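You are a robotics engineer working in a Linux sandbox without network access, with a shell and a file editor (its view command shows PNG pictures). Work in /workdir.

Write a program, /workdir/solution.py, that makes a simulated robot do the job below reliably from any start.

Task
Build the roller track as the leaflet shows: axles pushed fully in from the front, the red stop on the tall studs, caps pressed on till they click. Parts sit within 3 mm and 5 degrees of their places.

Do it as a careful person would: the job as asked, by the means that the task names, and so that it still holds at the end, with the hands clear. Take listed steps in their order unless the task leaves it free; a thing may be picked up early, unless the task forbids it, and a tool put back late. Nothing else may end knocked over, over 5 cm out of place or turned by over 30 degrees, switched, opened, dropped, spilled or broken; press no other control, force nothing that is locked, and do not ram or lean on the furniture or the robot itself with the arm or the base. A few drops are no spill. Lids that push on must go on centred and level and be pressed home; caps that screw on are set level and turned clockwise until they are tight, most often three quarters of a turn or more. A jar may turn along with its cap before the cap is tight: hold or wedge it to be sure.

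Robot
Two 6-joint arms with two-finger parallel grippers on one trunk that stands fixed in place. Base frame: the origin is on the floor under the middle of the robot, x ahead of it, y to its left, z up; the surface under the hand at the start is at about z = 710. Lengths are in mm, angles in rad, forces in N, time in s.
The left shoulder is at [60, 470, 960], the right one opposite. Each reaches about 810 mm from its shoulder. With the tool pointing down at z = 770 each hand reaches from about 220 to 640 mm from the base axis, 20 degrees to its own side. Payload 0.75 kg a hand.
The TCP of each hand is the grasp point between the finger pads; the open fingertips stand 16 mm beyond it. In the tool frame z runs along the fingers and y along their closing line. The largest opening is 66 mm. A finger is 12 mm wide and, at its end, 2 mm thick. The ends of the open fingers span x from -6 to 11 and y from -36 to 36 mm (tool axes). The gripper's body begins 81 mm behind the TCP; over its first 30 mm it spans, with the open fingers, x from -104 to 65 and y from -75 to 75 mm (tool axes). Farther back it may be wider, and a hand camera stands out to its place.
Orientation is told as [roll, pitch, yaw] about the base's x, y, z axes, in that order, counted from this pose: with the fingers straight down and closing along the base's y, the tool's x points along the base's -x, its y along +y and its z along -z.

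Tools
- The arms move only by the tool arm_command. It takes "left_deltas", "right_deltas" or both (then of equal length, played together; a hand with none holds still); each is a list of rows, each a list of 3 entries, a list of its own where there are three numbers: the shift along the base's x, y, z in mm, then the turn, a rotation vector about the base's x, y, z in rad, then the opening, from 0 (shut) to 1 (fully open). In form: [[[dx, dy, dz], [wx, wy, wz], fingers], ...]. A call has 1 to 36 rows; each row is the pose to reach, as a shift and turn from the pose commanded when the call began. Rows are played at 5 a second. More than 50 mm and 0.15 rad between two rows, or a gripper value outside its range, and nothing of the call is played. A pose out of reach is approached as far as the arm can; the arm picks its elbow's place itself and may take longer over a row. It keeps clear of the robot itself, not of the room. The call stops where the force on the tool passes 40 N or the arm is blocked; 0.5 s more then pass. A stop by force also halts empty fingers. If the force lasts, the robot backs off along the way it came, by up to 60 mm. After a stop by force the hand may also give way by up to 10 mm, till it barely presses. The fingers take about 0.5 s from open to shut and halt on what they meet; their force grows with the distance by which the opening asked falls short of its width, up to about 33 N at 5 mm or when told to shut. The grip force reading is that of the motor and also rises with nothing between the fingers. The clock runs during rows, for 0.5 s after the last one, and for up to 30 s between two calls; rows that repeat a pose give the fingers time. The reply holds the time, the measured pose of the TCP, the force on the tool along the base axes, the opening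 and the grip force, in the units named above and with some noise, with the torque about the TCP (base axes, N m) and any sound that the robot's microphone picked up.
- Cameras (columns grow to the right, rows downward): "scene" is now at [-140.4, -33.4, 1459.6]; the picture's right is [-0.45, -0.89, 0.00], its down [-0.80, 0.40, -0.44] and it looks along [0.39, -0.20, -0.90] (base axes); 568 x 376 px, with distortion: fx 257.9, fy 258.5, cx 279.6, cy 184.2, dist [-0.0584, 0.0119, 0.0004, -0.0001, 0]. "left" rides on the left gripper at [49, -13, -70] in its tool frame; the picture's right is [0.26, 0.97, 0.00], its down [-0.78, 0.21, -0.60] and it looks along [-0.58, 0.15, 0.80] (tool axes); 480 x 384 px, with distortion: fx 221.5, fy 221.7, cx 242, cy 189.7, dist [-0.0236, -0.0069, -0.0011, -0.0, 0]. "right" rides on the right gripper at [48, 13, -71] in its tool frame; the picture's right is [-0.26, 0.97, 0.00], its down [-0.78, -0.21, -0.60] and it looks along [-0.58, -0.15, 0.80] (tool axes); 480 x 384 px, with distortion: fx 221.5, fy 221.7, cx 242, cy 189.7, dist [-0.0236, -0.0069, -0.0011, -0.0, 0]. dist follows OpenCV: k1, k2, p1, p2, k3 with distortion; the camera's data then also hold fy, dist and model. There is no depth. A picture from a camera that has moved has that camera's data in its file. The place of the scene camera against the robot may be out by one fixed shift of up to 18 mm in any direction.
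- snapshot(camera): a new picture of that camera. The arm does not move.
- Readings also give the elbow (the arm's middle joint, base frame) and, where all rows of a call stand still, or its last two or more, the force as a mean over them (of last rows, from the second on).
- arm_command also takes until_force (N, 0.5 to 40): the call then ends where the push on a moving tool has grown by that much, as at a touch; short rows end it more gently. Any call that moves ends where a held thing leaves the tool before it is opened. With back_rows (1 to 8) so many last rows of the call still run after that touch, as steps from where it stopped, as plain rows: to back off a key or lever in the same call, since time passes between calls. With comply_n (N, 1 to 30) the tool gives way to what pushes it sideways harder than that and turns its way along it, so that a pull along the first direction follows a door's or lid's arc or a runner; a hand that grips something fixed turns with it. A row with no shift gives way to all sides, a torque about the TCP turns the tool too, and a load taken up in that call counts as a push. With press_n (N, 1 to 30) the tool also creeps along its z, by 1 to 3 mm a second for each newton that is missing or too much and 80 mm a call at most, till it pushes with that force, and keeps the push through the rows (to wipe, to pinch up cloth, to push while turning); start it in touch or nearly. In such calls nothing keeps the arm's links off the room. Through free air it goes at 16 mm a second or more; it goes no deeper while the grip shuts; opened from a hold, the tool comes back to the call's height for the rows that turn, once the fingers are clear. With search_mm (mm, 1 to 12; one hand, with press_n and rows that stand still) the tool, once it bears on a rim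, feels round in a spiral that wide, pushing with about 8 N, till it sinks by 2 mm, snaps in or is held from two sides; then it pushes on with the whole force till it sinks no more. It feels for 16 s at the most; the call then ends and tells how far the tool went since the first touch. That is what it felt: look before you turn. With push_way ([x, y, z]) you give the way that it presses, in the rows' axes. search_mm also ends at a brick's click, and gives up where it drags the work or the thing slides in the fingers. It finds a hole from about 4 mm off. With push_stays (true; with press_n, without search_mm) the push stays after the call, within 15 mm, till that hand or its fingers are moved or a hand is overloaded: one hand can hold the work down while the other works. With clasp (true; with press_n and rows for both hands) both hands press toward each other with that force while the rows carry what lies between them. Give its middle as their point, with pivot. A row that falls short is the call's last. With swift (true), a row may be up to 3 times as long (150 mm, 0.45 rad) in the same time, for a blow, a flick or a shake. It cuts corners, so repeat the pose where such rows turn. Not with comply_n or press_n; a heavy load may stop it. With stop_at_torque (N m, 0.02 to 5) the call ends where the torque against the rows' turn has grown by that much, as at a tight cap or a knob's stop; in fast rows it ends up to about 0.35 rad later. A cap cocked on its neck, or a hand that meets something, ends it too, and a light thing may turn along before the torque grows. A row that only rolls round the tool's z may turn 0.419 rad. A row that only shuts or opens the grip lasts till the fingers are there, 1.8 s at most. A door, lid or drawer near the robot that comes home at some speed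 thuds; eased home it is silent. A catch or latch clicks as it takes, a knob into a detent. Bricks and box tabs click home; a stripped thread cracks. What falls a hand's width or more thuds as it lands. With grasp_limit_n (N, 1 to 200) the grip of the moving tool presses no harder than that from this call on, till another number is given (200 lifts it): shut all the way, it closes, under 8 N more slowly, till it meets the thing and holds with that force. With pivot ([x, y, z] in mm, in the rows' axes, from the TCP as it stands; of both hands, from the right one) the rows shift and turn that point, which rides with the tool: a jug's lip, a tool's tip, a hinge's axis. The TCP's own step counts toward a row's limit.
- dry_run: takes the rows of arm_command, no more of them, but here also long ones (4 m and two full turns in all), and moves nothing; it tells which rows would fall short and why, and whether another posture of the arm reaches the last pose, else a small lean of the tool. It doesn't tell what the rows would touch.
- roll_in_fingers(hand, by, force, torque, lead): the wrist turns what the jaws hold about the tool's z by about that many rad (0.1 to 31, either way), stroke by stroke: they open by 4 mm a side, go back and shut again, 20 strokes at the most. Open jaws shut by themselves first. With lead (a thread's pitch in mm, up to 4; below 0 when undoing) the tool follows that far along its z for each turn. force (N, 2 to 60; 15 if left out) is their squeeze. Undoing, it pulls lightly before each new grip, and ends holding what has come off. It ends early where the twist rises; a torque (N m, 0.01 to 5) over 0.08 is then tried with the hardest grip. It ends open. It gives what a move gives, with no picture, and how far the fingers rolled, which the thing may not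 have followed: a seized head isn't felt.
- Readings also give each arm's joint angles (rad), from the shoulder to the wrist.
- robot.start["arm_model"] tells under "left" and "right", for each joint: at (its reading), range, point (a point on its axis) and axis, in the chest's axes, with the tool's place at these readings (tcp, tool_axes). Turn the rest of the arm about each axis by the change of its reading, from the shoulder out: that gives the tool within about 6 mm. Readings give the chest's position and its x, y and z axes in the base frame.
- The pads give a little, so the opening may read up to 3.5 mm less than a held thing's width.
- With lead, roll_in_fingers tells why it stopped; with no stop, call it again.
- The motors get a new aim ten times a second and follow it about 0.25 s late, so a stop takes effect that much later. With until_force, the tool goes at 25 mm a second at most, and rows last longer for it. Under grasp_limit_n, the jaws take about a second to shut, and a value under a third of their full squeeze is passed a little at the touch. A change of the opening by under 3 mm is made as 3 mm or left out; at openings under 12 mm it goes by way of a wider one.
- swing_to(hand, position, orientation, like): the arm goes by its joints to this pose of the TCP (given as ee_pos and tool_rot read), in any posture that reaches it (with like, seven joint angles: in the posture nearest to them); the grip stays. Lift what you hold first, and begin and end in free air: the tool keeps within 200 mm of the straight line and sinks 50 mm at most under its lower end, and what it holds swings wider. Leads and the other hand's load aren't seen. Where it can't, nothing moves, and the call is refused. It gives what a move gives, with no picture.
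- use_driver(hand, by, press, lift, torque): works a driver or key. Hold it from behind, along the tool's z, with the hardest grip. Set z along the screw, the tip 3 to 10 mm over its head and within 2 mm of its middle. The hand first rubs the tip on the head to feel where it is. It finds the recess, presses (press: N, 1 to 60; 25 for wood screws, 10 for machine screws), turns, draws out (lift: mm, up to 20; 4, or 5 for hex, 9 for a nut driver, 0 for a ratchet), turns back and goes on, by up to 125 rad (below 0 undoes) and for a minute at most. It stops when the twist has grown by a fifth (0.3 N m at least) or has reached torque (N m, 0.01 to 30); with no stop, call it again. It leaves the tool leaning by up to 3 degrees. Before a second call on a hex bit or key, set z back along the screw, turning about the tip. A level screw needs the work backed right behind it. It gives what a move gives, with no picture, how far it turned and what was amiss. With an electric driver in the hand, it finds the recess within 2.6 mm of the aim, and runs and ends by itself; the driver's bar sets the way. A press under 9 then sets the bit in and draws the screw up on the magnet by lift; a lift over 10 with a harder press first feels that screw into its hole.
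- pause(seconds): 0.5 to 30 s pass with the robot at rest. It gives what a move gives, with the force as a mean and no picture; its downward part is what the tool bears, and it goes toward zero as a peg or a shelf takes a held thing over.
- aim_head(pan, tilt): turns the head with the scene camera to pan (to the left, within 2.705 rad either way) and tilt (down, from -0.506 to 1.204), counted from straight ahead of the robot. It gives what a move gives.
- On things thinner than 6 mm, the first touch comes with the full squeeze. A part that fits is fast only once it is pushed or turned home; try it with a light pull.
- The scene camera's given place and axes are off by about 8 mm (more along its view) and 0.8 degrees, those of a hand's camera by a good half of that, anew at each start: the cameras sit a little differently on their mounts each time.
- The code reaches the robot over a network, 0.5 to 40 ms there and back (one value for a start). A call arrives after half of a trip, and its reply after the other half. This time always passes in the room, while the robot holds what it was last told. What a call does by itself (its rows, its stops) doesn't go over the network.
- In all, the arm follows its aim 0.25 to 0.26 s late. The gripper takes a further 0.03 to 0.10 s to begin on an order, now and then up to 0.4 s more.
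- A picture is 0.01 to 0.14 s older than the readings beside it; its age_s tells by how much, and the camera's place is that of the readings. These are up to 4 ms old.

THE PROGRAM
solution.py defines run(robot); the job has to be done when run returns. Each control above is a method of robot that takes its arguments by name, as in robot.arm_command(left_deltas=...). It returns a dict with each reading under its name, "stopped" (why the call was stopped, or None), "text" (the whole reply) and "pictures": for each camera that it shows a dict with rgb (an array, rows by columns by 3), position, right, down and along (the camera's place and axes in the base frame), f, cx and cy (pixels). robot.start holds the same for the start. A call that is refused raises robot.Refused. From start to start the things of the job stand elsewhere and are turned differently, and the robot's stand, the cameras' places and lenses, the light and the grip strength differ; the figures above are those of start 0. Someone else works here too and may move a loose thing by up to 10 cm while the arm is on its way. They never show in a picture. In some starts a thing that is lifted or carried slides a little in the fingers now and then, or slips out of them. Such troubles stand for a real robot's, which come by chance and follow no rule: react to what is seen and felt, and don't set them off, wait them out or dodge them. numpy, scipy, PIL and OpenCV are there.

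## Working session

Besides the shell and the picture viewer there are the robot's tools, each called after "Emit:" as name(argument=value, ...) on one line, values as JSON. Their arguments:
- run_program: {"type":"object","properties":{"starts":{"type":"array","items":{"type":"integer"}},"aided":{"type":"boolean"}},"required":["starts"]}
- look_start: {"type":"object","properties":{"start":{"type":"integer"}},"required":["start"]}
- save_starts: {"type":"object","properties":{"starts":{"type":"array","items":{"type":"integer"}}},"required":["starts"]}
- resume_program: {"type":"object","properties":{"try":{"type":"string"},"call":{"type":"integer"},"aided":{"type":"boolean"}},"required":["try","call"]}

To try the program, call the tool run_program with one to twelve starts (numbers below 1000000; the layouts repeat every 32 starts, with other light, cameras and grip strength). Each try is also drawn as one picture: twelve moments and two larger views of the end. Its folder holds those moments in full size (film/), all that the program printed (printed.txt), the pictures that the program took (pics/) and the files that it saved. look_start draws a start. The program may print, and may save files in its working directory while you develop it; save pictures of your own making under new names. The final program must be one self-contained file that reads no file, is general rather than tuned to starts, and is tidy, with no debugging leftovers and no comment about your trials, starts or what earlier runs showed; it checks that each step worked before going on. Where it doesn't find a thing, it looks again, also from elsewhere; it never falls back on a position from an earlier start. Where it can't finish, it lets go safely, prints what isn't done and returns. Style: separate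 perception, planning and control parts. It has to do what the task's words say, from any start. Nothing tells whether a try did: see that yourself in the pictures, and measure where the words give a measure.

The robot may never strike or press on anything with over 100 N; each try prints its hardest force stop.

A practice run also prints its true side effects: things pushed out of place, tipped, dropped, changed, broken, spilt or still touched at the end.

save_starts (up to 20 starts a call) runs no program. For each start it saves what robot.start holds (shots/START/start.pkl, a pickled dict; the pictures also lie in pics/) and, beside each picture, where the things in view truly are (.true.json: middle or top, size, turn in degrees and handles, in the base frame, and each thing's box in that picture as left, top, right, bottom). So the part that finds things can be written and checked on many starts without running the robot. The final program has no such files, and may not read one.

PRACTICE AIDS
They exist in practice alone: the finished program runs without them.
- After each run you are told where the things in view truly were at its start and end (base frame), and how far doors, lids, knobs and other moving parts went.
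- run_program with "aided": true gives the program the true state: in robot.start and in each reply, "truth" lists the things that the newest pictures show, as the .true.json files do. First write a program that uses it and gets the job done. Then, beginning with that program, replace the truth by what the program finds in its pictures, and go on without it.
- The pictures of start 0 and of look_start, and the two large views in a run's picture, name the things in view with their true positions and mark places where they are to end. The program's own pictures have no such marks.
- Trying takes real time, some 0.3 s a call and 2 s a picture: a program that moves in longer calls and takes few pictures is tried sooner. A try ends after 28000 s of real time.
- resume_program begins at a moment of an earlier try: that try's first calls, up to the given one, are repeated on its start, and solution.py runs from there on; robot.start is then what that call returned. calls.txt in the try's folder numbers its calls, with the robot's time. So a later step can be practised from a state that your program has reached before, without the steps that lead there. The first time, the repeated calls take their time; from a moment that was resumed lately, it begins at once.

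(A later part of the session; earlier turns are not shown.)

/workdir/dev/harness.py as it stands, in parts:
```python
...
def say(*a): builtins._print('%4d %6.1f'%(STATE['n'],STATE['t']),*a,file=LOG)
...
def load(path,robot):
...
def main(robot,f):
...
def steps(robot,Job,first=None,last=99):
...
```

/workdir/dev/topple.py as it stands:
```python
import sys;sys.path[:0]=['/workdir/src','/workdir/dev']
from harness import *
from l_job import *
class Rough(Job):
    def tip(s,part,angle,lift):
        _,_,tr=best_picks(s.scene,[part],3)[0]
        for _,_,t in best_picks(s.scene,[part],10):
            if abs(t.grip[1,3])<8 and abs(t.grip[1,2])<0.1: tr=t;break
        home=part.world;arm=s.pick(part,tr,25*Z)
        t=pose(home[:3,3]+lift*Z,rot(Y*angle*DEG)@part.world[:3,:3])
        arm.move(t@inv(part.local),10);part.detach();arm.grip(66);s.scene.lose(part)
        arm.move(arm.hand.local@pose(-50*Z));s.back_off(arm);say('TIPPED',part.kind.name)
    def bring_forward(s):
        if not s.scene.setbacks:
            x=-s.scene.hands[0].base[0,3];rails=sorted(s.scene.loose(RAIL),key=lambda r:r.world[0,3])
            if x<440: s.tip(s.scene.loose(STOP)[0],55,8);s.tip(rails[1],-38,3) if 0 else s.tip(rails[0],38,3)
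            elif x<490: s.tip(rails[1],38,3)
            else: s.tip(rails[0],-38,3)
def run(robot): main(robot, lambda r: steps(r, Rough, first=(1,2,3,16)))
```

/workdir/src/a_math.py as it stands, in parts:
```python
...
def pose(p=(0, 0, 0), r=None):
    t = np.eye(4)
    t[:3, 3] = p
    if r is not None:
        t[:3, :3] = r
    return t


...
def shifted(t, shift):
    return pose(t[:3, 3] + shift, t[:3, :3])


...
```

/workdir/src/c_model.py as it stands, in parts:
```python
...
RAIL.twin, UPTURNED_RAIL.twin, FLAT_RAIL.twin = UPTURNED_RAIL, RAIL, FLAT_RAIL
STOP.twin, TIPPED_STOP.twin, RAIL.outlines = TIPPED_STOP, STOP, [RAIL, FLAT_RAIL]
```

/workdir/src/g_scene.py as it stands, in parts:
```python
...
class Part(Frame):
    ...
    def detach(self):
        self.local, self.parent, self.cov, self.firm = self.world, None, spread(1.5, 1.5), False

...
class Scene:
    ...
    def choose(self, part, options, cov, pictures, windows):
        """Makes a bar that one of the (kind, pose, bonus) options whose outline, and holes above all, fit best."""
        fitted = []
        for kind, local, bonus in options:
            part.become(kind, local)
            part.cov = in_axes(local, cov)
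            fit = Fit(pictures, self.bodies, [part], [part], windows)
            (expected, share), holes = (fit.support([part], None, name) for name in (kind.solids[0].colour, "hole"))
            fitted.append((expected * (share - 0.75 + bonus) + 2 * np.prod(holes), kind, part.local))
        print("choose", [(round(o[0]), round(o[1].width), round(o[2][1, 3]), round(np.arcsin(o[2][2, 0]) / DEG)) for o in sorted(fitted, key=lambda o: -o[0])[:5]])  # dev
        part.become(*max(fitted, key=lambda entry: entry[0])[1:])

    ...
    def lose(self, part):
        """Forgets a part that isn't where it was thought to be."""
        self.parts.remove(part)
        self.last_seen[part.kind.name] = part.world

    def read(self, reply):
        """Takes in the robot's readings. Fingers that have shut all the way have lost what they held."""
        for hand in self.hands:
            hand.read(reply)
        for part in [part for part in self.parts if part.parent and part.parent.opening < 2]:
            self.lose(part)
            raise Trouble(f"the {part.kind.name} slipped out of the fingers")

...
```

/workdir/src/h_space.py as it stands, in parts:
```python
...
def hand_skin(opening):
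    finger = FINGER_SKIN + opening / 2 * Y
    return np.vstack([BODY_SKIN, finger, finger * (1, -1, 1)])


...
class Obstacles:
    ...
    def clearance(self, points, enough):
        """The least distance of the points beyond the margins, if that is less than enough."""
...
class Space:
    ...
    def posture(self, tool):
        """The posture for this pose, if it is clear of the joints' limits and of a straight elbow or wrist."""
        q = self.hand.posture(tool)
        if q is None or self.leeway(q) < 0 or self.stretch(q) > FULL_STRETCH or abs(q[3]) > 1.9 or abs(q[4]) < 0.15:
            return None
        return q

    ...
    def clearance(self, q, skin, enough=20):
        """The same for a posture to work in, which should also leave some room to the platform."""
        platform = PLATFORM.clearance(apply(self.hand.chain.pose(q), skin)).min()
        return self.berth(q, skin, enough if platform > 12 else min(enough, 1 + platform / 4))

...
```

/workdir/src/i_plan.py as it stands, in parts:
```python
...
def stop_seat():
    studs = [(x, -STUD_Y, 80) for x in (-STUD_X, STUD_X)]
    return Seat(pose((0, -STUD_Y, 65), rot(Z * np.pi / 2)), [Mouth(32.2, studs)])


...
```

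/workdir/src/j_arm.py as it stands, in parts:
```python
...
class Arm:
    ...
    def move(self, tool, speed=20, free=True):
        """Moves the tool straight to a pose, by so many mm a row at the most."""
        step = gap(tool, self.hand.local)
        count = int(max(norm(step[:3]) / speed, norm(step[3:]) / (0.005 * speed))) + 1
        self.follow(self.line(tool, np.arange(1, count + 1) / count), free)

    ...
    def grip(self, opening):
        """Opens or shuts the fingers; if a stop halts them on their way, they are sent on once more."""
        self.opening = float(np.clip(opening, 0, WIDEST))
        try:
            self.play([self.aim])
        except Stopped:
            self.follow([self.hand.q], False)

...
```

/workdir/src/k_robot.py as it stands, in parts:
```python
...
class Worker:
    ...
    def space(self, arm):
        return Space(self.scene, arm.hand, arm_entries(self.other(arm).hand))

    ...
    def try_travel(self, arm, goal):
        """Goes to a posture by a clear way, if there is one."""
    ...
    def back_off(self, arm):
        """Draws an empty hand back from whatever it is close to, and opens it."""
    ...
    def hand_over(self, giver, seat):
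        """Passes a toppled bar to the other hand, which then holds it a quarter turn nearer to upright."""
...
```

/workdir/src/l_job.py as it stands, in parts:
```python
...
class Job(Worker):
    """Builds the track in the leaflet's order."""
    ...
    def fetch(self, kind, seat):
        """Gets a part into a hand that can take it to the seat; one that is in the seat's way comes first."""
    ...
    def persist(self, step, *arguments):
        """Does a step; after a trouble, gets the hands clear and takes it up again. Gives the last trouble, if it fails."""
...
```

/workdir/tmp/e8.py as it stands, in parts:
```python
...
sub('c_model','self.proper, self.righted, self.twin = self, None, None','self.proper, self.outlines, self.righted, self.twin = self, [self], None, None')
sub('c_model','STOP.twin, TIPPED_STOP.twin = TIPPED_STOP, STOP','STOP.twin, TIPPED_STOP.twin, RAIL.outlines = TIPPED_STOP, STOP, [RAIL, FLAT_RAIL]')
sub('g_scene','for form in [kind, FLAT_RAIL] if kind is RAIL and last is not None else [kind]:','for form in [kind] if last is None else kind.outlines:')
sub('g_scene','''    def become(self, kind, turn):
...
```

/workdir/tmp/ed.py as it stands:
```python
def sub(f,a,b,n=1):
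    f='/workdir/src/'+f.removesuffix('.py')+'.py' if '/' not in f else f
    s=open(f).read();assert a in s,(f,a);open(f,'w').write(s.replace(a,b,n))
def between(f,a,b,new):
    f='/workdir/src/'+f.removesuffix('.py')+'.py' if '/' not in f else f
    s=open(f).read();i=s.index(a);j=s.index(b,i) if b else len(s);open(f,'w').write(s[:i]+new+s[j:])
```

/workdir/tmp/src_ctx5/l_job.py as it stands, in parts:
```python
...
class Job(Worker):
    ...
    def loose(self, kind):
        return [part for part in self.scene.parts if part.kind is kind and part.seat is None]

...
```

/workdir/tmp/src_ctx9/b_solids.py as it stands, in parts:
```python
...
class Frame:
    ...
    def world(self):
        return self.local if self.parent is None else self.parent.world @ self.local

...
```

Emit:
run_program(starts=[1,5,3])

```text
start 1: the program ran to its end; ended at 38 s after 20 calls; force stops 0; side effects: none; picture: runs/033_start1/film.png
truly, at the start (base frame, mm): blue side rail middle [259.0, -105.0, 743.0], turned -90.0 degrees; blue side rail middle [307.0, -105.0, 743.0], turned -90.0 degrees; orange roller middle [289.0, 211.0, 737.0], turned -90.0 degrees; headed axle middle [304.0, -319.0, 734.0], turned -90.0 degrees; orange roller middle [289.0, 153.0, 737.0], turned -90.0 degrees; headed axle middle [304.0, -369.0, 734.0], turned -90.0 degrees; orange roller middle [289.0, 95.0, 737.0], turned -90.0 degrees; headed axle middle [304.0, -419.0, 734.0], turned -90.0 degrees; orange roller middle [401.0, 211.0, 737.0], turned -90.0 degrees; headed axle middle [456.0, -319.0, 734.0], turned -90.0 degrees; orange roller middle [401.0, 153.0, 737.0], turned -90.0 degrees; headed axle middle [456.0, -369.0, 734.0], turned -90.0 degrees; orange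 roller middle [401.0, 95.0, 737.0], turned -90.0 degrees; headed axle middle [456.0, -419.0, 734.0], turned -90.0 degrees; red end stop middle [522.0, -105.0, 733.0], turned -90.0 degrees; yellow stud cap middle [499.0, 215.0, 730.0], turned -90.0 degrees
truly, at the end (base frame, mm): blue side rail middle [259.0, -105.0, 743.0], turned -90.0 degrees; blue side rail middle [307.0, -105.0, 743.0], turned -90.0 degrees; orange roller middle [289.0, 211.0, 737.0], turned -90.0 degrees; headed axle middle [304.0, -319.0, 734.0], turned -90.0 degrees; orange roller middle [289.0, 153.0, 737.0], turned -90.0 degrees; headed axle middle [304.0, -369.0, 734.0], turned -90.0 degrees; orange roller middle [289.0, 95.0, 737.0], turned -90.0 degrees; headed axle middle [304.0, -419.0, 734.0], turned -90.0 degrees; orange roller middle [401.0, 211.0, 737.0], turned -90.0 degrees; headed axle middle [456.0, -319.0, 734.0], turned -90.0 degrees; orange roller middle [401.0, 153.0, 737.0], turned -90.0 degrees; headed axle middle [456.0, -369.0, 734.0], turned -90.0 degrees; orange roller middle [401.0, 95.0, 737.0], turned -90.0 degrees; headed axle middle [456.0, -419.0, 734.0], turned -90.0 degrees; red end stop middle [522.0, -105.0, 733.0], turned -90.0 degrees; yellow stud cap middle [499.0, 215.0, 730.0], turned -90.0 degrees
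_pickle.PicklingError: Can't pickle <class '<run_path>.Rough'>: import of module '<run_path>' failed

start 5: the program ran to its end; ended at 37 s after 20 calls; force stops 0; side effects: none; picture: runs/033_start5/film.png
truly, at the start (base frame, mm): blue side rail middle [308.0, -105.0, 743.0], turned -90.0 degrees; blue side rail middle [356.0, -105.0, 743.0], turned -90.0 degrees; orange roller middle [339.0, 211.0, 737.0], turned -90.0 degrees; headed axle middle [354.0, -320.0, 734.0], turned -90.0 degrees; orange roller middle [339.0, 153.0, 737.0], turned -90.0 degrees; headed axle middle [354.0, -370.0, 734.0], turned -90.0 degrees; orange roller middle [339.0, 95.0, 737.0], turned -90.0 degrees; headed axle middle [354.0, -420.0, 734.0], turned -90.0 degrees; orange roller middle [451.0, 211.0, 737.0], turned -90.0 degrees; headed axle middle [506.0, -320.0, 734.0], turned -90.0 degrees; orange roller middle [451.0, 153.0, 737.0], turned -90.0 degrees; headed axle middle [506.0, -370.0, 734.0], turned -90.0 degrees; orange roller middle [451.0, 95.0, 737.0], turned -90.0 degrees; headed axle middle [506.0, -420.0, 734.0], turned -90.0 degrees; red end stop middle [562.0, -120.0, 733.0], turned 92.0 degrees; yellow stud cap middle [540.0, 203.0, 730.0], turned -17.0 degrees
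truly, at the end (base frame, mm): blue side rail middle [308.0, -105.0, 743.0], turned -90.0 degrees; blue side rail middle [356.0, -105.0, 743.0], turned -90.0 degrees; orange roller middle [339.0, 211.0, 737.0], turned -90.0 degrees; headed axle middle [354.0, -320.0, 734.0], turned -90.0 degrees; orange roller middle [339.0, 153.0, 737.0], turned -90.0 degrees; headed axle middle [354.0, -370.0, 734.0], turned -90.0 degrees; orange roller middle [339.0, 95.0, 737.0], turned -90.0 degrees; headed axle middle [354.0, -420.0, 734.0], turned -90.0 degrees; orange roller middle [451.0, 211.0, 737.0], turned -90.0 degrees; headed axle middle [506.0, -320.0, 734.0], turned -90.0 degrees; orange roller middle [451.0, 153.0, 737.0], turned -90.0 degrees; headed axle middle [506.0, -370.0, 734.0], turned -90.0 degrees; orange roller middle [451.0, 95.0, 737.0], turned -90.0 degrees; headed axle middle [506.0, -420.0, 734.0], turned -90.0 degrees; red end stop middle [562.0, -120.0, 733.0], turned 92.0 degrees; yellow stud cap middle [540.0, 203.0, 730.0], turned -17.0 degrees
_pickle.PicklingError: Can't pickle <class '<run_path>.Rough'>: import of module '<run_path>' failed

start 3: the program ran to its end; ended at 40 s after 20 calls; force stops 0; side effects: none; picture: runs/033_start3/film.png
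truly, at the start (base frame, mm): blue side rail middle [358.0, -205.0, 743.0], turned -90.0 degrees; blue side rail middle [406.0, -205.0, 743.0], turned -90.0 degrees; orange roller middle [389.0, 111.0, 737.0], turned -90.0 degrees; headed axle middle [404.0, -420.0, 734.0], turned -90.0 degrees; orange roller middle [389.0, 53.0, 737.0], turned -90.0 degrees; headed axle middle [404.0, -470.0, 734.0], turned -90.0 degrees; orange roller middle [388.0, -5.0, 737.0], turned -90.0 degrees; headed axle middle [404.0, -520.0, 734.0], turned -90.0 degrees; orange roller middle [501.0, 111.0, 737.0], turned -90.0 degrees; headed axle middle [556.0, -420.0, 734.0], turned -90.0 degrees; orange roller middle [501.0, 53.0, 737.0], turned -90.0 degrees; headed axle middle [556.0, -470.0, 734.0], turned -90.0 degrees; orange roller middle [500.0, -5.0, 737.0], turned -90.0 degrees; headed axle middle [556.0, -520.0, 734.0], turned -90.0 degrees; red end stop middle [621.0, -205.0, 733.0], turned -90.0 degrees; yellow stud cap middle [599.0, 115.0, 730.0], turned -90.0 degrees
truly, at the end (base frame, mm): blue side rail middle [358.0, -205.0, 743.0], turned -90.0 degrees; blue side rail middle [406.0, -205.0, 743.0], turned -90.0 degrees; orange roller middle [389.0, 111.0, 737.0], turned -90.0 degrees; headed axle middle [404.0, -420.0, 734.0], turned -90.0 degrees; orange roller middle [389.0, 53.0, 737.0], turned -90.0 degrees; headed axle middle [404.0, -470.0, 734.0], turned -90.0 degrees; orange roller middle [388.0, -5.0, 737.0], turned -90.0 degrees; headed axle middle [404.0, -520.0, 734.0], turned -90.0 degrees; orange roller middle [501.0, 111.0, 737.0], turned -90.0 degrees; headed axle middle [556.0, -420.0, 734.0], turned -90.0 degrees; orange roller middle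 [501.0, 53.0, 737.0], turned -90.0 degrees; headed axle middle [556.0, -470.0, 734.0], turned -90.0 degrees; orange roller middle [500.0, -5.0, 737.0], turned -90.0 degrees; headed axle middle [556.0, -520.0, 734.0], turned -90.0 degrees; red end stop middle [621.0, -205.0, 733.0], turned -90.0 degrees; yellow stud cap middle [599.0, 115.0, 730.0], turned -90.0 degrees
_pickle.PicklingError: Can't pickle <class '<run_path>.Rough'>: import of module '<run_path>' failed
```

```bash
cd /workdir && sed '$d' dev/topple.py > dev/rough.py && cat > solution.py <<'E'
import sys;sys.path[:0]=['/workdir/src','/workdir/dev']
from rough import *
def run(robot): main(robot, lambda r: steps(r, Rough, first=(1,2,3,16)))
E
```

```text
(no output)
```

Emit:
run_program(starts=[1,6,3])

```text
start 1: the program ran to its end; ended at 65 s after 32 calls; force stops 0; side effects: rt stop is still touched; picture: runs/034_start1/film.png
truly, at the start (base frame, mm): blue side rail middle [259.0, -105.0, 743.0], turned -90.0 degrees; blue side rail middle [307.0, -105.0, 743.0], turned -90.0 degrees; orange roller middle [289.0, 211.0, 737.0], turned -90.0 degrees; headed axle middle [304.0, -319.0, 734.0], turned -90.0 degrees; orange roller middle [289.0, 153.0, 737.0], turned -90.0 degrees; headed axle middle [304.0, -369.0, 734.0], turned -90.0 degrees; orange roller middle [289.0, 95.0, 737.0], turned -90.0 degrees; headed axle middle [304.0, -419.0, 734.0], turned -90.0 degrees; orange roller middle [401.0, 211.0, 737.0], turned -90.0 degrees; headed axle middle [456.0, -319.0, 734.0], turned -90.0 degrees; orange roller middle [401.0, 153.0, 737.0], turned -90.0 degrees; headed axle middle [456.0, -369.0, 734.0], turned -90.0 degrees; orange roller middle [401.0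, 95.0, 737.0], turned -90.0 degrees; headed axle middle [456.0, -419.0, 734.0], turned -90.0 degrees; red end stop middle [522.0, -105.0, 733.0], turned -90.0 degrees; yellow stud cap middle [499.0, 215.0, 730.0], turned -90.0 degrees
truly, at the end (base frame, mm): blue side rail middle [259.0, -105.0, 743.0], turned -90.0 degrees; blue side rail middle [307.0, -105.0, 743.0], turned -90.0 degrees; orange roller middle [289.0, 211.0, 737.0], turned -90.0 degrees; headed axle middle [304.0, -319.0, 734.0], turned -90.0 degrees; orange roller middle [289.0, 153.0, 737.0], turned -90.0 degrees; headed axle middle [304.0, -369.0, 734.0], turned -90.0 degrees; orange roller middle [289.0, 95.0, 737.0], turned -90.0 degrees; headed axle middle [304.0, -419.0, 734.0], turned -90.0 degrees; orange roller middle [401.0, 211.0, 737.0], turned -90.0 degrees; headed axle middle [456.0, -319.0, 734.0], turned -90.0 degrees; orange roller middle [401.0, 153.0, 737.0], turned -90.0 degrees; headed axle middle [456.0, -369.0, 734.0], turned -90.0 degrees; orange roller middle [401.0, 95.0, 737.0], turned -90.0 degrees; headed axle middle [456.0, -419.0, 734.0], turned -90.0 degrees; red end stop middle [526.0, -104.0, 765.0], turned -90.0 degrees; yellow stud cap middle [499.0, 215.0, 730.0], turned -90.0 degrees
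AttributeError: 'NoneType' object has no attribute 'proper'

start 6: the program ran to its end; ended at 289 s after 210 calls; force stops 0; side effects: none; picture: runs/034_start6/film.png
truly, at the start (base frame, mm): blue side rail middle [284.0, -132.0, 743.0], turned 89.0 degrees; blue side rail middle [356.0, -105.0, 743.0], turned -90.0 degrees; orange roller middle [339.0, 211.0, 737.0], turned -90.0 degrees; headed axle middle [354.0, -320.0, 734.0], turned -90.0 degrees; orange roller middle [339.0, 153.0, 737.0], turned -90.0 degrees; headed axle middle [354.0, -370.0, 734.0], turned -90.0 degrees; orange roller middle [339.0, 95.0, 737.0], turned -90.0 degrees; headed axle middle [354.0, -420.0, 734.0], turned -90.0 degrees; orange roller middle [451.0, 211.0, 737.0], turned -90.0 degrees; headed axle middle [506.0, -320.0, 734.0], turned -90.0 degrees; orange roller middle [451.0, 153.0, 737.0], turned -90.0 degrees; headed axle middle [506.0, -370.0, 734.0], turned -90.0 degrees; orange roller middle [451.0, 95.0, 737.0], turned -90.0 degrees; headed axle middle [506.0, -420.0, 734.0], turned -90.0 degrees; red end stop middle [571.0, -105.0, 733.0], turned -90.0 degrees; yellow stud cap middle [549.0, 215.0, 730.0], turned -90.0 degrees
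truly, at the end (base frame, mm): blue side rail middle [420.0, -105.0, 755.0], turned 90.0 degrees; blue side rail middle [517.0, -104.0, 755.0], turned -90.0 degrees; orange roller middle [339.0, 211.0, 737.0], turned -90.0 degrees; headed axle middle [354.0, -320.0, 734.0], turned -90.0 degrees; orange roller middle [339.0, 153.0, 737.0], turned -90.0 degrees; headed axle middle [354.0, -370.0, 734.0], turned -90.0 degrees; orange roller middle [339.0, 95.0, 737.0], turned -90.0 degrees; headed axle middle [354.0, -420.0, 734.0], turned -90.0 degrees; orange roller middle [451.0, 211.0, 737.0], turned -90.0 degrees; headed axle middle [506.0, -320.0, 734.0], turned -90.0 degrees; orange roller middle [451.0, 153.0, 737.0], turned -90.0 degrees; headed axle middle [506.0, -370.0, 734.0], turned -90.0 degrees; orange roller middle [451.0, 95.0, 737.0], turned -90.0 degrees; headed axle middle [506.0, -420.0, 734.0], turned -90.0 degrees; red end stop middle [469.0, -249.0, 787.0], turned -180.0 degrees; yellow stud cap middle [549.0, 215.0, 730.0], turned -90.0 degrees

start 3: the program ran to its end; ended at 272 s after 210 calls; force stops 0; side effects: none; picture: runs/034_start3/film.png
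truly, at the start (base frame, mm): blue side rail middle [358.0, -205.0, 743.0], turned -90.0 degrees; blue side rail middle [406.0, -205.0, 743.0], turned -90.0 degrees; orange roller middle [389.0, 111.0, 737.0], turned -90.0 degrees; headed axle middle [404.0, -420.0, 734.0], turned -90.0 degrees; orange roller middle [389.0, 53.0, 737.0], turned -90.0 degrees; headed axle middle [404.0, -470.0, 734.0], turned -90.0 degrees; orange roller middle [388.0, -5.0, 737.0], turned -90.0 degrees; headed axle middle [404.0, -520.0, 734.0], turned -90.0 degrees; orange roller middle [501.0, 111.0, 737.0], turned -90.0 degrees; headed axle middle [556.0, -420.0, 734.0], turned -90.0 degrees; orange roller middle [501.0, 53.0, 737.0], turned -90.0 degrees; headed axle middle [556.0, -470.0, 734.0], turned -90.0 degrees; orange roller middle [500.0, -5.0, 737.0], turned -90.0 degrees; headed axle middle [556.0, -520.0, 734.0], turned -90.0 degrees; red end stop middle [621.0, -205.0, 733.0], turned -90.0 degrees; yellow stud cap middle [599.0, 115.0, 730.0], turned -90.0 degrees
truly, at the end (base frame, mm): blue side rail middle [471.0, -205.0, 755.0], turned -90.0 degrees; blue side rail middle [567.0, -206.0, 755.0], turned -90.0 degrees; orange roller middle [388.0, 111.0, 737.0], turned -90.0 degrees; headed axle middle [404.0, -420.0, 734.0], turned -90.0 degrees; orange roller middle [388.0, 53.0, 737.0], turned -90.0 degrees; headed axle middle [404.0, -470.0, 734.0], turned -90.0 degrees; orange roller middle [388.0, -5.0, 737.0], turned -90.0 degrees; headed axle middle [404.0, -520.0, 734.0], turned -90.0 degrees; orange roller middle [500.0, 111.0, 737.0], turned -90.0 degrees; headed axle middle [556.0, -420.0, 734.0], turned -90.0 degrees; orange roller middle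 [500.0, 53.0, 737.0], turned -90.0 degrees; headed axle middle [556.0, -470.0, 734.0], turned -90.0 degrees; orange roller middle [500.0, -5.0, 737.0], turned -90.0 degrees; headed axle middle [556.0, -520.0, 734.0], turned -90.0 degrees; red end stop middle [518.0, -349.0, 787.0], turned 180.0 degrees; yellow stud cap middle [598.0, 115.0, 730.0], turned -90.0 degrees
```

```bash
cd /workdir; for s in 6 3; do grep -E "TROUBLE|===|STOPPED|hand over|choose|fetch|placed|heard|BLOCKED|TIPPED|close|approach" runs/034_start$s/log.txt | cut -c1-170|head -40; done; tail -22 runs/034_start1/log.txt | cut -c1-160
```

```text
   0    0.0 === step 0 survey []
  32   65.6 === step 1 bring_forward []
  39   78.1 close 202/0.72 [ 0.1 -0.1  7.4]
  41   79.3 close 220/0.71 [-1.4  0.3  0.5]
  47   90.9 TIPPED rail
  48   91.9 === step 2 rail [48]
  54  104.6 choose [(368, 42, -3, 1), (311, 42, -3, 1), (310, 42, -3, 1), (310, 42, -3, 1), (261, 42, -3, -6)]
  54  104.6 choose [(309, 42, -3, 1), (201, 42, 39, 1), (177, 42, -45, 1), (163, 42, -4, 1), (155, 42, -3, -1)]
  61  129.7 close 278/0.97 [0. 2. 6.]
  63  130.7 close 271/0.96 [-0.3 -1.1 -0. ]
  66  133.5 hand over left 7.5 [-100.1  106.6  179.9] [ 87.9  46.  -12.9] [-0.1 34.7 10.6] [  0.  -13.5  15.1]
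  78  147.7 close 416/0.94 [-0.4 -5.1  5. ]
  81  148.9 close 405/0.95 [ 0.  -0.  -0.2]
  87  154.1 approach 2.7
 123  191.9 placed rail 208/0.93 [-0.2  1.1]
 124  193.3 === step 3 rail [-48]
 124  193.3 fetch 2.8 right [-184.7  -27.1   20.7] None
 131  204.6 close 200/0.88 [-0.2  1.3  6.8]
 133  205.6 close 219/0.84 [-1.1  0.1 -0.6]
 136  207.9 approach 3.7
 172  244.7 placed rail 288/0.98 [-0.   0.5]
 173  246.1 === step 16 stop []
 173  246.1 fetch 9.8 right [103.3   0.3  10. ] None
 179  252.3 close 115/0.70 [-1.5  0.7  5.4]
 181  253.2 close 136/0.52 [-0.3  1.4  0.5]
 184  255.5 approach 1.4
 207  278.3 placed stop 114/0.98 [0.4 0.6]
 210  288.5 === retire None
   0    0.0 === step 0 survey []
  20   40.6 === step 1 bring_forward []
  26   48.7 close 186/0.73 [-0.4  1.   5.2]
  28   49.5 close 196/0.71 [-0.2  1.2 -0.5]
  37   60.9 TIPPED rail
  38   61.9 === step 2 rail [48]
  44   77.0 choose [(198, 42, -1, 1), (140, 42, -1, 1), (111, 42, -2, 1), (99, 42, -3, 19), (86, 14, -3, -60)]
  44   77.0 choose [(347, 42, -1, 0), (231, 42, 41, 0), (220, 42, -43, 0), (138, 42, -1, 1), (96, 42, 7, -1)]
  44   77.0 fetch 6.1 right [-112.2    0.    20.9] None
  50   95.5 close 216/0.99 [-1.  -3.3  5.7]
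  52   96.7 close 216/0.99 [-0.6  0.6 -0.6]
  55   98.8 approach 3.5
  59  108.4 approach 3.5
  94  139.4 placed rail 329/0.92 [0.2 0.9]
  95  140.7 === step 3 rail [-48]
 101  150.9 close 147/0.88 [0.3 4.7 3.5]
 103  151.7 close 107/0.88 [ 0.2 -0.2  0.4]
 106  154.3 hand over left 4.9 [-143.6  210.9  229.5] [ 71.6 -49.4 -49.4] [  0.3 -54.7  10.9] [ 0.   3.5 14. ]
 118  169.7 close 289/0.70 [ 0.9 -4.   4.7]
 121  170.9 close 288/0.69 [-0.3  0.2  0.6]
 127  175.4 approach 2.9
 131  184.3 approach 1.1
 168  223.0 placed rail 340/0.90 [0.4 0.8]
 169  224.3 === step 16 stop []
 169  224.3 fetch 10.5 right [103.4   0.   10.3] None
 176  236.5 close 152/0.55 [-1.8 -1.6  5. ]
 178  237.4 close 128/0.58 [-2.6 -0.   0.1]
 181  239.5 approach 1.0
 207  263.6 placed stop 139/0.98 [0.3 0.7]
 210  272.3 === retire None
               ~~~~~~~~~^^^^^^^^^
  File "/workdir/src/l_job.py", line 288, in persist
    step(*arguments)
    ~~~~^^^^^^^^^^^^
  File "/workdir/src/l_job.py", line 217, in rail
    self.place(RAIL, rail_seat(x))
    ~~~~~~~~~~^^^^^^^^^^^^^^^^^^^^
  File "/workdir/src/l_job.py", line 173, in place
    while part.kind is not kind and (taker := self.hand_over(arm, seat)):
                                              ~~~~~~~~~~~~~~^^^^^^^^^^^
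  File "/workdir/src/k_robot.py", line 203, in hand_over
    plan = plan_hand_over(self.scene, part, giver.hand, grip, takings(self.scene, part, taker.hand, seat))
                                                              ~~~~~~~^^^^^^^^^^^^^^^^^^^^^^^^^^^^^^^^^^^^
  File "/workdir/src/i_plan.py", line 232, in takings
    goals = [(seat, 0)] + [(spot, 12) for spot in spots(scene, kind)[:3]]
                                                  ~~~~~^^^^^^^^^^^^^
  File "/workdir/src/i_plan.py", line 153, in spots
    if kind.proper is RAIL:
       ^^^^^^^^^^^
AttributeError: 'NoneType' object has no attribute 'proper'

  32   65.0 end cpu 30 ['VmHWM:\t  259280 kB\n']
```

```bash
cd /workdir && cat > tmp/e1.py <<'E'
from ed import *
sub('l_job','''        while part.kind is not kind and (taker := self.hand_over(arm, seat)):''','''        while part.kind.righted and part.kind.proper is kind and (taker := self.hand_over(arm, seat)):''')
E
PYTHONPATH=$PYTHONPATH:tmp python3 tmp/e1.py
cat > dev/rough.py <<'E'
import sys;sys.path[:0]=['/workdir/src','/workdir/dev']
from harness import *
from l_job import *
class Rough(Job):
    def drop(s,arm,t):
        part=s.scene.load(arm.hand);q=arm.hand.posture(t@inv(part.local))
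        if q is None or s.space(arm).clearance(q,hand_skin(30),3)<1 or not s.try_travel(arm,q): return False
        part.detach();arm.grip(part.kind.width+12);s.scene.lose(part);say('TIPPED',part.kind.name,t[:3,3])
        arm.move(arm.hand.local@pose(-50*Z));s.back_off(arm);return True
    def stop(s):
        if not s.scene.setbacks:
            arm=s.fetch(STOP,stop_seat());part=s.scene.load(arm.hand);r=part.world[:3,:3];k=int(-s.scene.hands[0].base[0,3])//50%2
            for at in ([(-130,20,30)],[(100,-10,42),(100,-10,55)])[k]:
                for a in (70,-70,60,-60,50,-50):
                    if s.drop(arm,pose(at,rot(Y*a*DEG)@r)): return Job.stop(s)
        Job.stop(s)
E

```

```text
(no output)
```

Emit:
run_program(starts=[1,7])

```text
start 1: the program ran to its end; ended at 211 s after 178 calls; force stops 0; side effects: none; picture: runs/035_start1/film.png
truly, at the start (base frame, mm): blue side rail middle [259.0, -105.0, 743.0], turned -90.0 degrees; blue side rail middle [307.0, -105.0, 743.0], turned -90.0 degrees; orange roller middle [289.0, 211.0, 737.0], turned -90.0 degrees; headed axle middle [304.0, -319.0, 734.0], turned -90.0 degrees; orange roller middle [289.0, 153.0, 737.0], turned -90.0 degrees; headed axle middle [304.0, -369.0, 734.0], turned -90.0 degrees; orange roller middle [289.0, 95.0, 737.0], turned -90.0 degrees; headed axle middle [304.0, -419.0, 734.0], turned -90.0 degrees; orange roller middle [401.0, 211.0, 737.0], turned -90.0 degrees; headed axle middle [456.0, -319.0, 734.0], turned -90.0 degrees; orange roller middle [401.0, 153.0, 737.0], turned -90.0 degrees; headed axle middle [456.0, -369.0, 734.0], turned -90.0 degrees; orange roller middle [401.0, 95.0, 737.0], turned -90.0 degrees; headed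 axle middle [456.0, -419.0, 734.0], turned -90.0 degrees; red end stop middle [522.0, -105.0, 733.0], turned -90.0 degrees; yellow stud cap middle [499.0, 215.0, 730.0], turned -90.0 degrees
truly, at the end (base frame, mm): blue side rail middle [371.0, -105.0, 755.0], turned -90.0 degrees; blue side rail middle [466.0, -106.0, 755.0], turned -90.0 degrees; orange roller middle [288.0, 211.0, 737.0], turned -90.0 degrees; headed axle middle [304.0, -320.0, 734.0], turned -90.0 degrees; orange roller middle [288.0, 153.0, 737.0], turned -90.0 degrees; headed axle middle [304.0, -370.0, 734.0], turned -90.0 degrees; orange roller middle [288.0, 95.0, 737.0], turned -90.0 degrees; headed axle middle [304.0, -420.0, 734.0], turned -90.0 degrees; orange roller middle [400.0, 211.0, 737.0], turned -90.0 degrees; headed axle middle [456.0, -320.0, 734.0], turned -90.0 degrees; orange roller middle [400.0, 153.0, 737.0], turned -90.0 degrees; headed axle middle [456.0, -370.0, 734.0], turned -90.0 degrees; orange roller middle [400.0, 95.0, 737.0], turned -90.0 degrees; headed axle middle [456.0, -420.0, 734.0], turned -90.0 degrees; red end stop middle [418.0, -248.0, 787.0], turned 0.0 degrees; yellow stud cap middle [498.0, 215.0, 730.0], turned -90.0 degrees

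start 7: the program ran to its end; ended at 196 s after 166 calls; force stops 0; side effects: none; picture: runs/035_start7/film.png
truly, at the start (base frame, mm): blue side rail middle [309.0, -205.0, 743.0], turned -90.0 degrees; blue side rail middle [357.0, -205.0, 743.0], turned -90.0 degrees; orange roller middle [339.0, 111.0, 737.0], turned -90.0 degrees; headed axle middle [354.0, -419.0, 734.0], turned -90.0 degrees; orange roller middle [339.0, 53.0, 737.0], turned -90.0 degrees; headed axle middle [354.0, -469.0, 734.0], turned -90.0 degrees; orange roller middle [339.0, -5.0, 737.0], turned -90.0 degrees; headed axle middle [354.0, -519.0, 734.0], turned -90.0 degrees; orange roller middle [451.0, 111.0, 737.0], turned -90.0 degrees; headed axle middle [506.0, -419.0, 734.0], turned -90.0 degrees; orange roller middle [451.0, 53.0, 737.0], turned -90.0 degrees; headed axle middle [506.0, -469.0, 734.0], turned -90.0 degrees; orange roller middle [451.0, -5.0, 737.0], turned -90.0 degrees; headed axle middle [506.0, -519.0, 734.0], turned -90.0 degrees; red end stop middle [572.0, -205.0, 733.0], turned -90.0 degrees; yellow stud cap middle [533.0, 131.0, 730.0], turned 26.0 degrees
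truly, at the end (base frame, mm): blue side rail middle [517.0, -205.0, 755.0], turned -90.0 degrees; blue side rail middle [420.0, -204.0, 755.0], turned -90.0 degrees; orange roller middle [338.0, 111.0, 737.0], turned -90.0 degrees; headed axle middle [354.0, -419.0, 734.0], turned -90.0 degrees; orange roller middle [338.0, 53.0, 737.0], turned -90.0 degrees; headed axle middle [354.0, -469.0, 734.0], turned -90.0 degrees; orange roller middle [338.0, -5.0, 737.0], turned -90.0 degrees; headed axle middle [354.0, -519.0, 734.0], turned -90.0 degrees; orange roller middle [450.0, 111.0, 737.0], turned -90.0 degrees; headed axle middle [506.0, -419.0, 734.0], turned -90.0 degrees; orange roller middle [450.0, 53.0, 737.0], turned -90.0 degrees; headed axle middle [506.0, -469.0, 734.0], turned -90.0 degrees; orange roller middle [450.0, -5.0, 737.0], turned -90.0 degrees; headed axle middle [506.0, -519.0, 734.0], turned -90.0 degrees; red end stop middle [468.0, -348.0, 787.0], turned -180.0 degrees; yellow stud cap middle [533.0, 131.0, 730.0], turned 26.0 degrees
```

```bash
cd /workdir; for s in 1 7; do grep -E "TROUBLE|===|STOPPED|hand over|choose|fetch|placed|heard|BLOCKED|TIPPED|approach" runs/035_start$s/log.txt | cut -c1-170|tail -9; done
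```

```text
  81   98.6 === step 3 rail [-48]
  81   98.6 fetch 3.9 right [-160.5   -0.3   21. ] None
  93  112.8 approach 2.6
 132  156.9 placed rail 338/0.93 [0.3 0.6]
 133  158.2 === step 16 stop []
 133  158.2 fetch 6.3 right [103.3   0.2  10.2] None
 145  173.8 approach 0.7
 175  201.3 placed stop 222/0.91 [-0.   0.6]
 178  211.3 === retire None
  77  101.5 === step 3 rail [-48]
  77  101.5 fetch 1.7 right [-112.2   -0.    21. ] None
  89  115.6 approach 2.3
 125  151.7 placed rail 339/0.98 [-0.   0.5]
 126  153.1 === step 16 stop []
 126  153.1 fetch 5.9 right [103.4   0.3  10. ] None
 137  162.2 approach 0.1
 163  186.6 placed stop 174/0.99 [-0.5  0.6]
 166  195.8 === retire None
```

```bash
cd /workdir && cat > solution.py <<'E'
import sys;sys.path[:0]=['/workdir/src','/workdir/dev']
from harness import *
from l_job import *
def go(r):
    w=load('/workdir/runs/030_start115/ck/0940.pkl',r);s=w.scene
    for h in s.hands: h.read(r.start)
    for a in w.arms: a.aim,a.synced=a.hand.q.copy(),False
    w.arms[1].opening=0
    p=s.loose(STOP)[0];p.local=shifted(p.local,35*Z);s.lose(p)
    say(w.persist(w.stop));say(w.persist(w.retire))
def run(robot): main(robot, go)
E
tmp/lg.sh 030_start115 945 956 140
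```

```text
 945 1184.7 move r 4 miss [0.9 -0.3 0.9 0.1 -0.1 0.1] F [-10.3, -5.1, 2.5] w 32.0
 946 1184.7 look kit 371/0.79 r [-0.3 -0. -0.7 -0. -0.1 0. ]
 946 1184.7 close 121/0.95 [0.6 -0.4 0. ]
 947 1185.8 move r 2 miss [0.4 -0.6 0.2 0.2 -0. 0. ] F [-10.1, -4.7, 4.0] w 32.0
 948 1185.8 look kit 342/0.83 r [0.2 0.1 -0.3 0. -0. -0. ]
 948 1185.8 close 124/0.98 [0.7 -0.6 -0. ]
 950 1188.0 move r 3 miss [-0.2 1.8 0.4 0.2 -0.1 0. ] F [10.0, 4.1, -4.9] w 19.5
 951 1188.0 look kit 528/0.75 r [-0.3 -0.4 -1.5 -0.1 0.1 -0. ] stop [1.5 -0.5 -1.5 0.7 -0.3 -0.4] 124/0.90
 951 1188.0 approach 2.5
 952 1192.7 move l 18 miss [0.9 -0.1 -1. 0.1 -0. -0.3] F [5.2, -3.1, 0.5] w 66.0
 953 1195.0 STOPPED arm_command stopped in row 5 (right hand): the held thing left the tool; the commanded pose is now the measured one
 953 1195.0 TROUBLE 0 the stop slipped out of the fingers
 955 1202.1 move r 25 miss [3.9 3.8 15.6 0.9 1.1 0.9] F [6.4, 5.2, -0.8] w 66.0
```

Emit:
resume_program(try="runs/030_start115", call=953)

```text
start 115: the program ran to its end; ended at 1244 s after 11 calls; force stops 0; side effects: none; picture: runs/036_start115/film.png
truly, at the start (base frame, mm): blue side rail middle [358.0, -105.0, 743.0], turned -90.0 degrees; blue side rail middle [317.0, -22.0, 743.0], turned 91.0 degrees; orange roller middle [389.0, 211.0, 737.0], turned -90.0 degrees; headed axle middle [404.0, -320.0, 734.0], turned -90.0 degrees; orange roller middle [389.0, 153.0, 737.0], turned -90.0 degrees; headed axle middle [404.0, -370.0, 734.0], turned -90.0 degrees; orange roller middle [389.0, 95.0, 737.0], turned -90.0 degrees; headed axle middle [404.0, -420.0, 734.0], turned -90.0 degrees; orange roller middle [501.0, 211.0, 737.0], turned -90.0 degrees; headed axle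 middle [556.0, -320.0, 734.0], turned -90.0 degrees; orange roller middle [501.0, 153.0, 737.0], turned -90.0 degrees; headed axle middle [556.0, -370.0, 734.0], turned -90.0 degrees; orange roller middle [501.0, 95.0, 737.0], turned -90.0 degrees; headed axle middle [556.0, -420.0, 734.0], turned -90.0 degrees; red end stop middle [621.0, -105.0, 733.0], turned -90.0 degrees; yellow stud cap middle [581.0, 230.0, 730.0], turned 175.0 degrees
truly, at the end (base frame, mm): blue side rail middle [471.0, -105.0, 755.0], turned -90.0 degrees; blue side rail middle [567.0, -105.0, 755.0], turned 90.0 degrees; orange roller middle [520.0, -168.0, 763.0], turned -90.0 degrees; headed axle middle [515.0, 0.0, 764.0], turned -90.0 degrees; orange roller middle [520.0, -42.0, 763.0], turned -90.0 degrees; headed axle middle [514.0, -83.0, 764.0], turned -90.0 degrees; orange roller middle [520.0, -210.0, 763.0], turned -90.0 degrees; headed axle middle [515.0, -42.0, 764.0], turned -91.0 degrees; orange roller middle [520.0, -84.0, 763.0], turned -90.0 degrees; headed axle middle [515.0, -126.0, 764.0], turned -90.0 degrees; orange roller middle [520.0, -126.0, 763.0], turned -90.0 degrees; headed axle middle [514.0, -168.0, 764.0], turned -90.0 degrees; orange roller middle [520.0, 0.0, 763.0], turned -90.0 degrees; headed axle middle [514.0, -210.0, 764.0], turned -90.0 degrees; red end stop middle [631.0, -134.0, 732.0], turned -97.0 degrees; yellow stud cap middle [581.0, 230.0, 730.0], turned 175.0 degrees
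```

```bash
cd /workdir; grep -v -E "TEXT|seek|register" runs/036_start115/log.txt | cut -c1-170|tail -32
```

```text
 942 1202.1   move r 25 miss [ 5.3  3.1 17.3  1.1  0.8  0.9] q [-11.7   3.2 -65.5  33.2  66.5 -34.2] F [7.8, 5.0, -0.1] w 66.0
 944 1202.9 look 0.30s kit 958/0.76 r [-0.6  1.4  0.4 -0.  -0.3  0.1]
 945 1207.2   move r 13 miss [ 0.5  1.1  1.9  0.2 -0.4  0.1] q [ 1.2 -2.9  0.7  1.2 -5.5 -1.9] F [6.3, 4.8, -1.9] w 66.0
 946 1207.2 look 0.23s kit 801/0.80 r [-0.2  0.3 -0.2 -0.1 -0.2  0.2]
 947 1208.5   move r 1 miss [-0.9 -0.3 -0.3 -0.1 -0.1  0.4] q [ 0.2 -1.9  4.5  1.9 -2.  -8.7] F [1.2, 1.2, 1.3] w 66.0
 948 1208.5 look 0.25s kit 812/0.79 r [ 0.2  0.2  0.4  0.1  0.  -0.1]
 948 1208.5 choose [(93, 20, -29, 73), (59, 20, -29, 7), (55, 20, -29, -21), (54, 20, -29, -21), (42, 20, -29, 7)]
 948 1208.5 choose [(99, 20, -29, 73), (58, 22, -29, -72), (40, 20, -33, 72), (34, 20, -23, 72), (23, 20, -39, 72)]
 948 1208.5 stop [112.9 -28.7   9.8] 333 0.88
 948 1208.5 TROUBLE 0 no stop can be brought to its place
 948 1208.5 TROUBLE 1 no stop can be brought to its place
 948 1208.5 TROUBLE 2 no stop can be brought to its place
 948 1208.5 TROUBLE 3 no stop can be brought to its place
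 948 1208.5 TROUBLE 4 no stop can be brought to its place
 948 1208.5 TROUBLE 5 no stop can be brought to its place
 948 1208.5 TROUBLE 6 no stop can be brought to its place
 948 1208.5 TROUBLE 7 no stop can be brought to its place
 948 1208.5 no stop can be brought to its place
 949 1239.2   move l 1 miss [-0.7 -0.8  2.  -0.4 -0.2 -0. ] q [ 0.3 -6.1 -0.6  4.8  0.4 -1. ] F [0.1, -0.3, -3.8] w 66.0
 951 1243.9   move r 16 miss [ 0.1  0.9 -0.5  0.1  0.1 -0.2] q [ 2.4  1.7  0.3  1.3 -1.1  6.2] F [5.7, 2.1, 0.4] w 66.0
 951 1243.9 None
 951 1243.9 end cpu 166 ['VmHWM:\t  162756 kB\n']
```

```bash
cd /workdir && cat > tmp/e1.py <<'E'
from ed import *
sub('c_model','''STOP.twin, TIPPED_STOP.twin, RAIL.outlines = TIPPED_STOP, STOP, [RAIL, FLAT_RAIL]''','''STOP.twin, TIPPED_STOP.twin = TIPPED_STOP, STOP
RAIL.outlines, STOP.outlines = [RAIL, FLAT_RAIL], [STOP, TIPPED_STOP]''')
sub('g_scene','''            fitted.append((expected * (share - 0.75 + bonus) + 2 * np.prod(holes), kind, part.local))''','''            overturned = part.local[2, 2] < 0.64
            fitted.append((expected * (share - 0.75 + bonus - overturned) + 2 * np.prod(holes), kind, part.local))''')
E
PYTHONPATH=$PYTHONPATH:tmp python3 tmp/e1.py
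```

```text
(no output)
```

Emit:
resume_program(try="runs/030_start115", call=953)

```text
start 115: the program ran to its end; ended at 1320 s after 96 calls; force stops 0; side effects: none; picture: runs/037_start115/film.png
truly, at the start (base frame, mm): blue side rail middle [358.0, -105.0, 743.0], turned -90.0 degrees; blue side rail middle [317.0, -22.0, 743.0], turned 91.0 degrees; orange roller middle [389.0, 211.0, 737.0], turned -90.0 degrees; headed axle middle [404.0, -320.0, 734.0], turned -90.0 degrees; orange roller middle [389.0, 153.0, 737.0], turned -90.0 degrees; headed axle middle [404.0, -370.0, 734.0], turned -90.0 degrees; orange roller middle [389.0, 95.0, 737.0], turned -90.0 degrees; headed axle middle [404.0, -420.0, 734.0], turned -90.0 degrees; orange roller middle [501.0, 211.0, 737.0], turned -90.0 degrees; headed axle middle [556.0, -320.0, 734.0], turned -90.0 degrees; orange roller middle [501.0, 153.0, 737.0], turned -90.0 degrees; headed axle middle [556.0, -370.0, 734.0], turned -90.0 degrees; orange roller middle [501.0, 95.0, 737.0], turned -90.0 degrees; headed axle middle [556.0, -420.0, 734.0], turned -90.0 degrees; red end stop middle [621.0, -105.0, 733.0], turned -90.0 degrees; yellow stud cap middle [581.0, 230.0, 730.0], turned 175.0 degrees
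truly, at the end (base frame, mm): blue side rail middle [471.0, -105.0, 755.0], turned -90.0 degrees; blue side rail middle [567.0, -105.0, 755.0], turned 90.0 degrees; orange roller middle [520.0, -168.0, 763.0], turned -90.0 degrees; headed axle middle [515.0, 0.0, 764.0], turned -90.0 degrees; orange roller middle [520.0, -42.0, 763.0], turned -90.0 degrees; headed axle middle [514.0, -83.0, 764.0], turned -90.0 degrees; orange roller middle [520.0, -210.0, 763.0], turned -90.0 degrees; headed axle middle [514.0, -42.0, 764.0], turned -91.0 degrees; orange roller middle [520.0, -84.0, 763.0], turned -90.0 degrees; headed axle middle [515.0, -126.0, 764.0], turned -90.0 degrees; orange roller middle [520.0, -126.0, 763.0], turned -90.0 degrees; headed axle middle [514.0, -168.0, 764.0], turned -90.0 degrees; orange roller middle [520.0, 0.0, 763.0], turned -90.0 degrees; headed axle middle [514.0, -210.0, 764.0], turned -90.0 degrees; red end stop middle [518.0, -249.0, 787.0], turned 180.0 degrees; yellow stud cap middle [581.0, 230.0, 730.0], turned 175.0 degrees
```

```bash
cd /workdir && ls -d runs/*start42 runs/*start5 ; for r in $(ls -d runs/*start42); do echo $r; grep -E "^ *[0-9]+ +[0-9.]+ stop \[|=== step 16|FAILED|TROUBLE|relocate stop|fetch.*(7[0-9]|10[0-9])\.[0-9] " $r/log.txt | cut -c1-150 | head -12; done
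```

```text
runs/005_start5
runs/020_start5
runs/023_start42
runs/033_start5
runs/023_start42
   5    3.2 stop [102.8   0.1  11.3] 32 1.0
 504  532.2 TROUBLE 0 the axle would not go in
 830  884.2 fetch 10.7 right [102.2  -0.2  10.2] None
 832  890.4 relocate stop 112 0.0 -> 81 0.8 score 1.17 [-20.9  39.7   0.1] [-0.2 -0.4  1.9]
 832  890.4 TROUBLE 0 the stop has moved
 833  891.9 TROUBLE 1 no stop can be brought to its place
 833  891.9 TROUBLE 2 no stop can be brought to its place
 833  891.9 TROUBLE 3 no stop can be brought to its place
 833  891.9 TROUBLE 4 no stop can be brought to its place
 833  891.9 TROUBLE 5 no stop can be brought to its place
 833  891.9 TROUBLE 6 no stop can be brought to its place
 833  891.9 TROUBLE 7 no stop can be brought to its place
```

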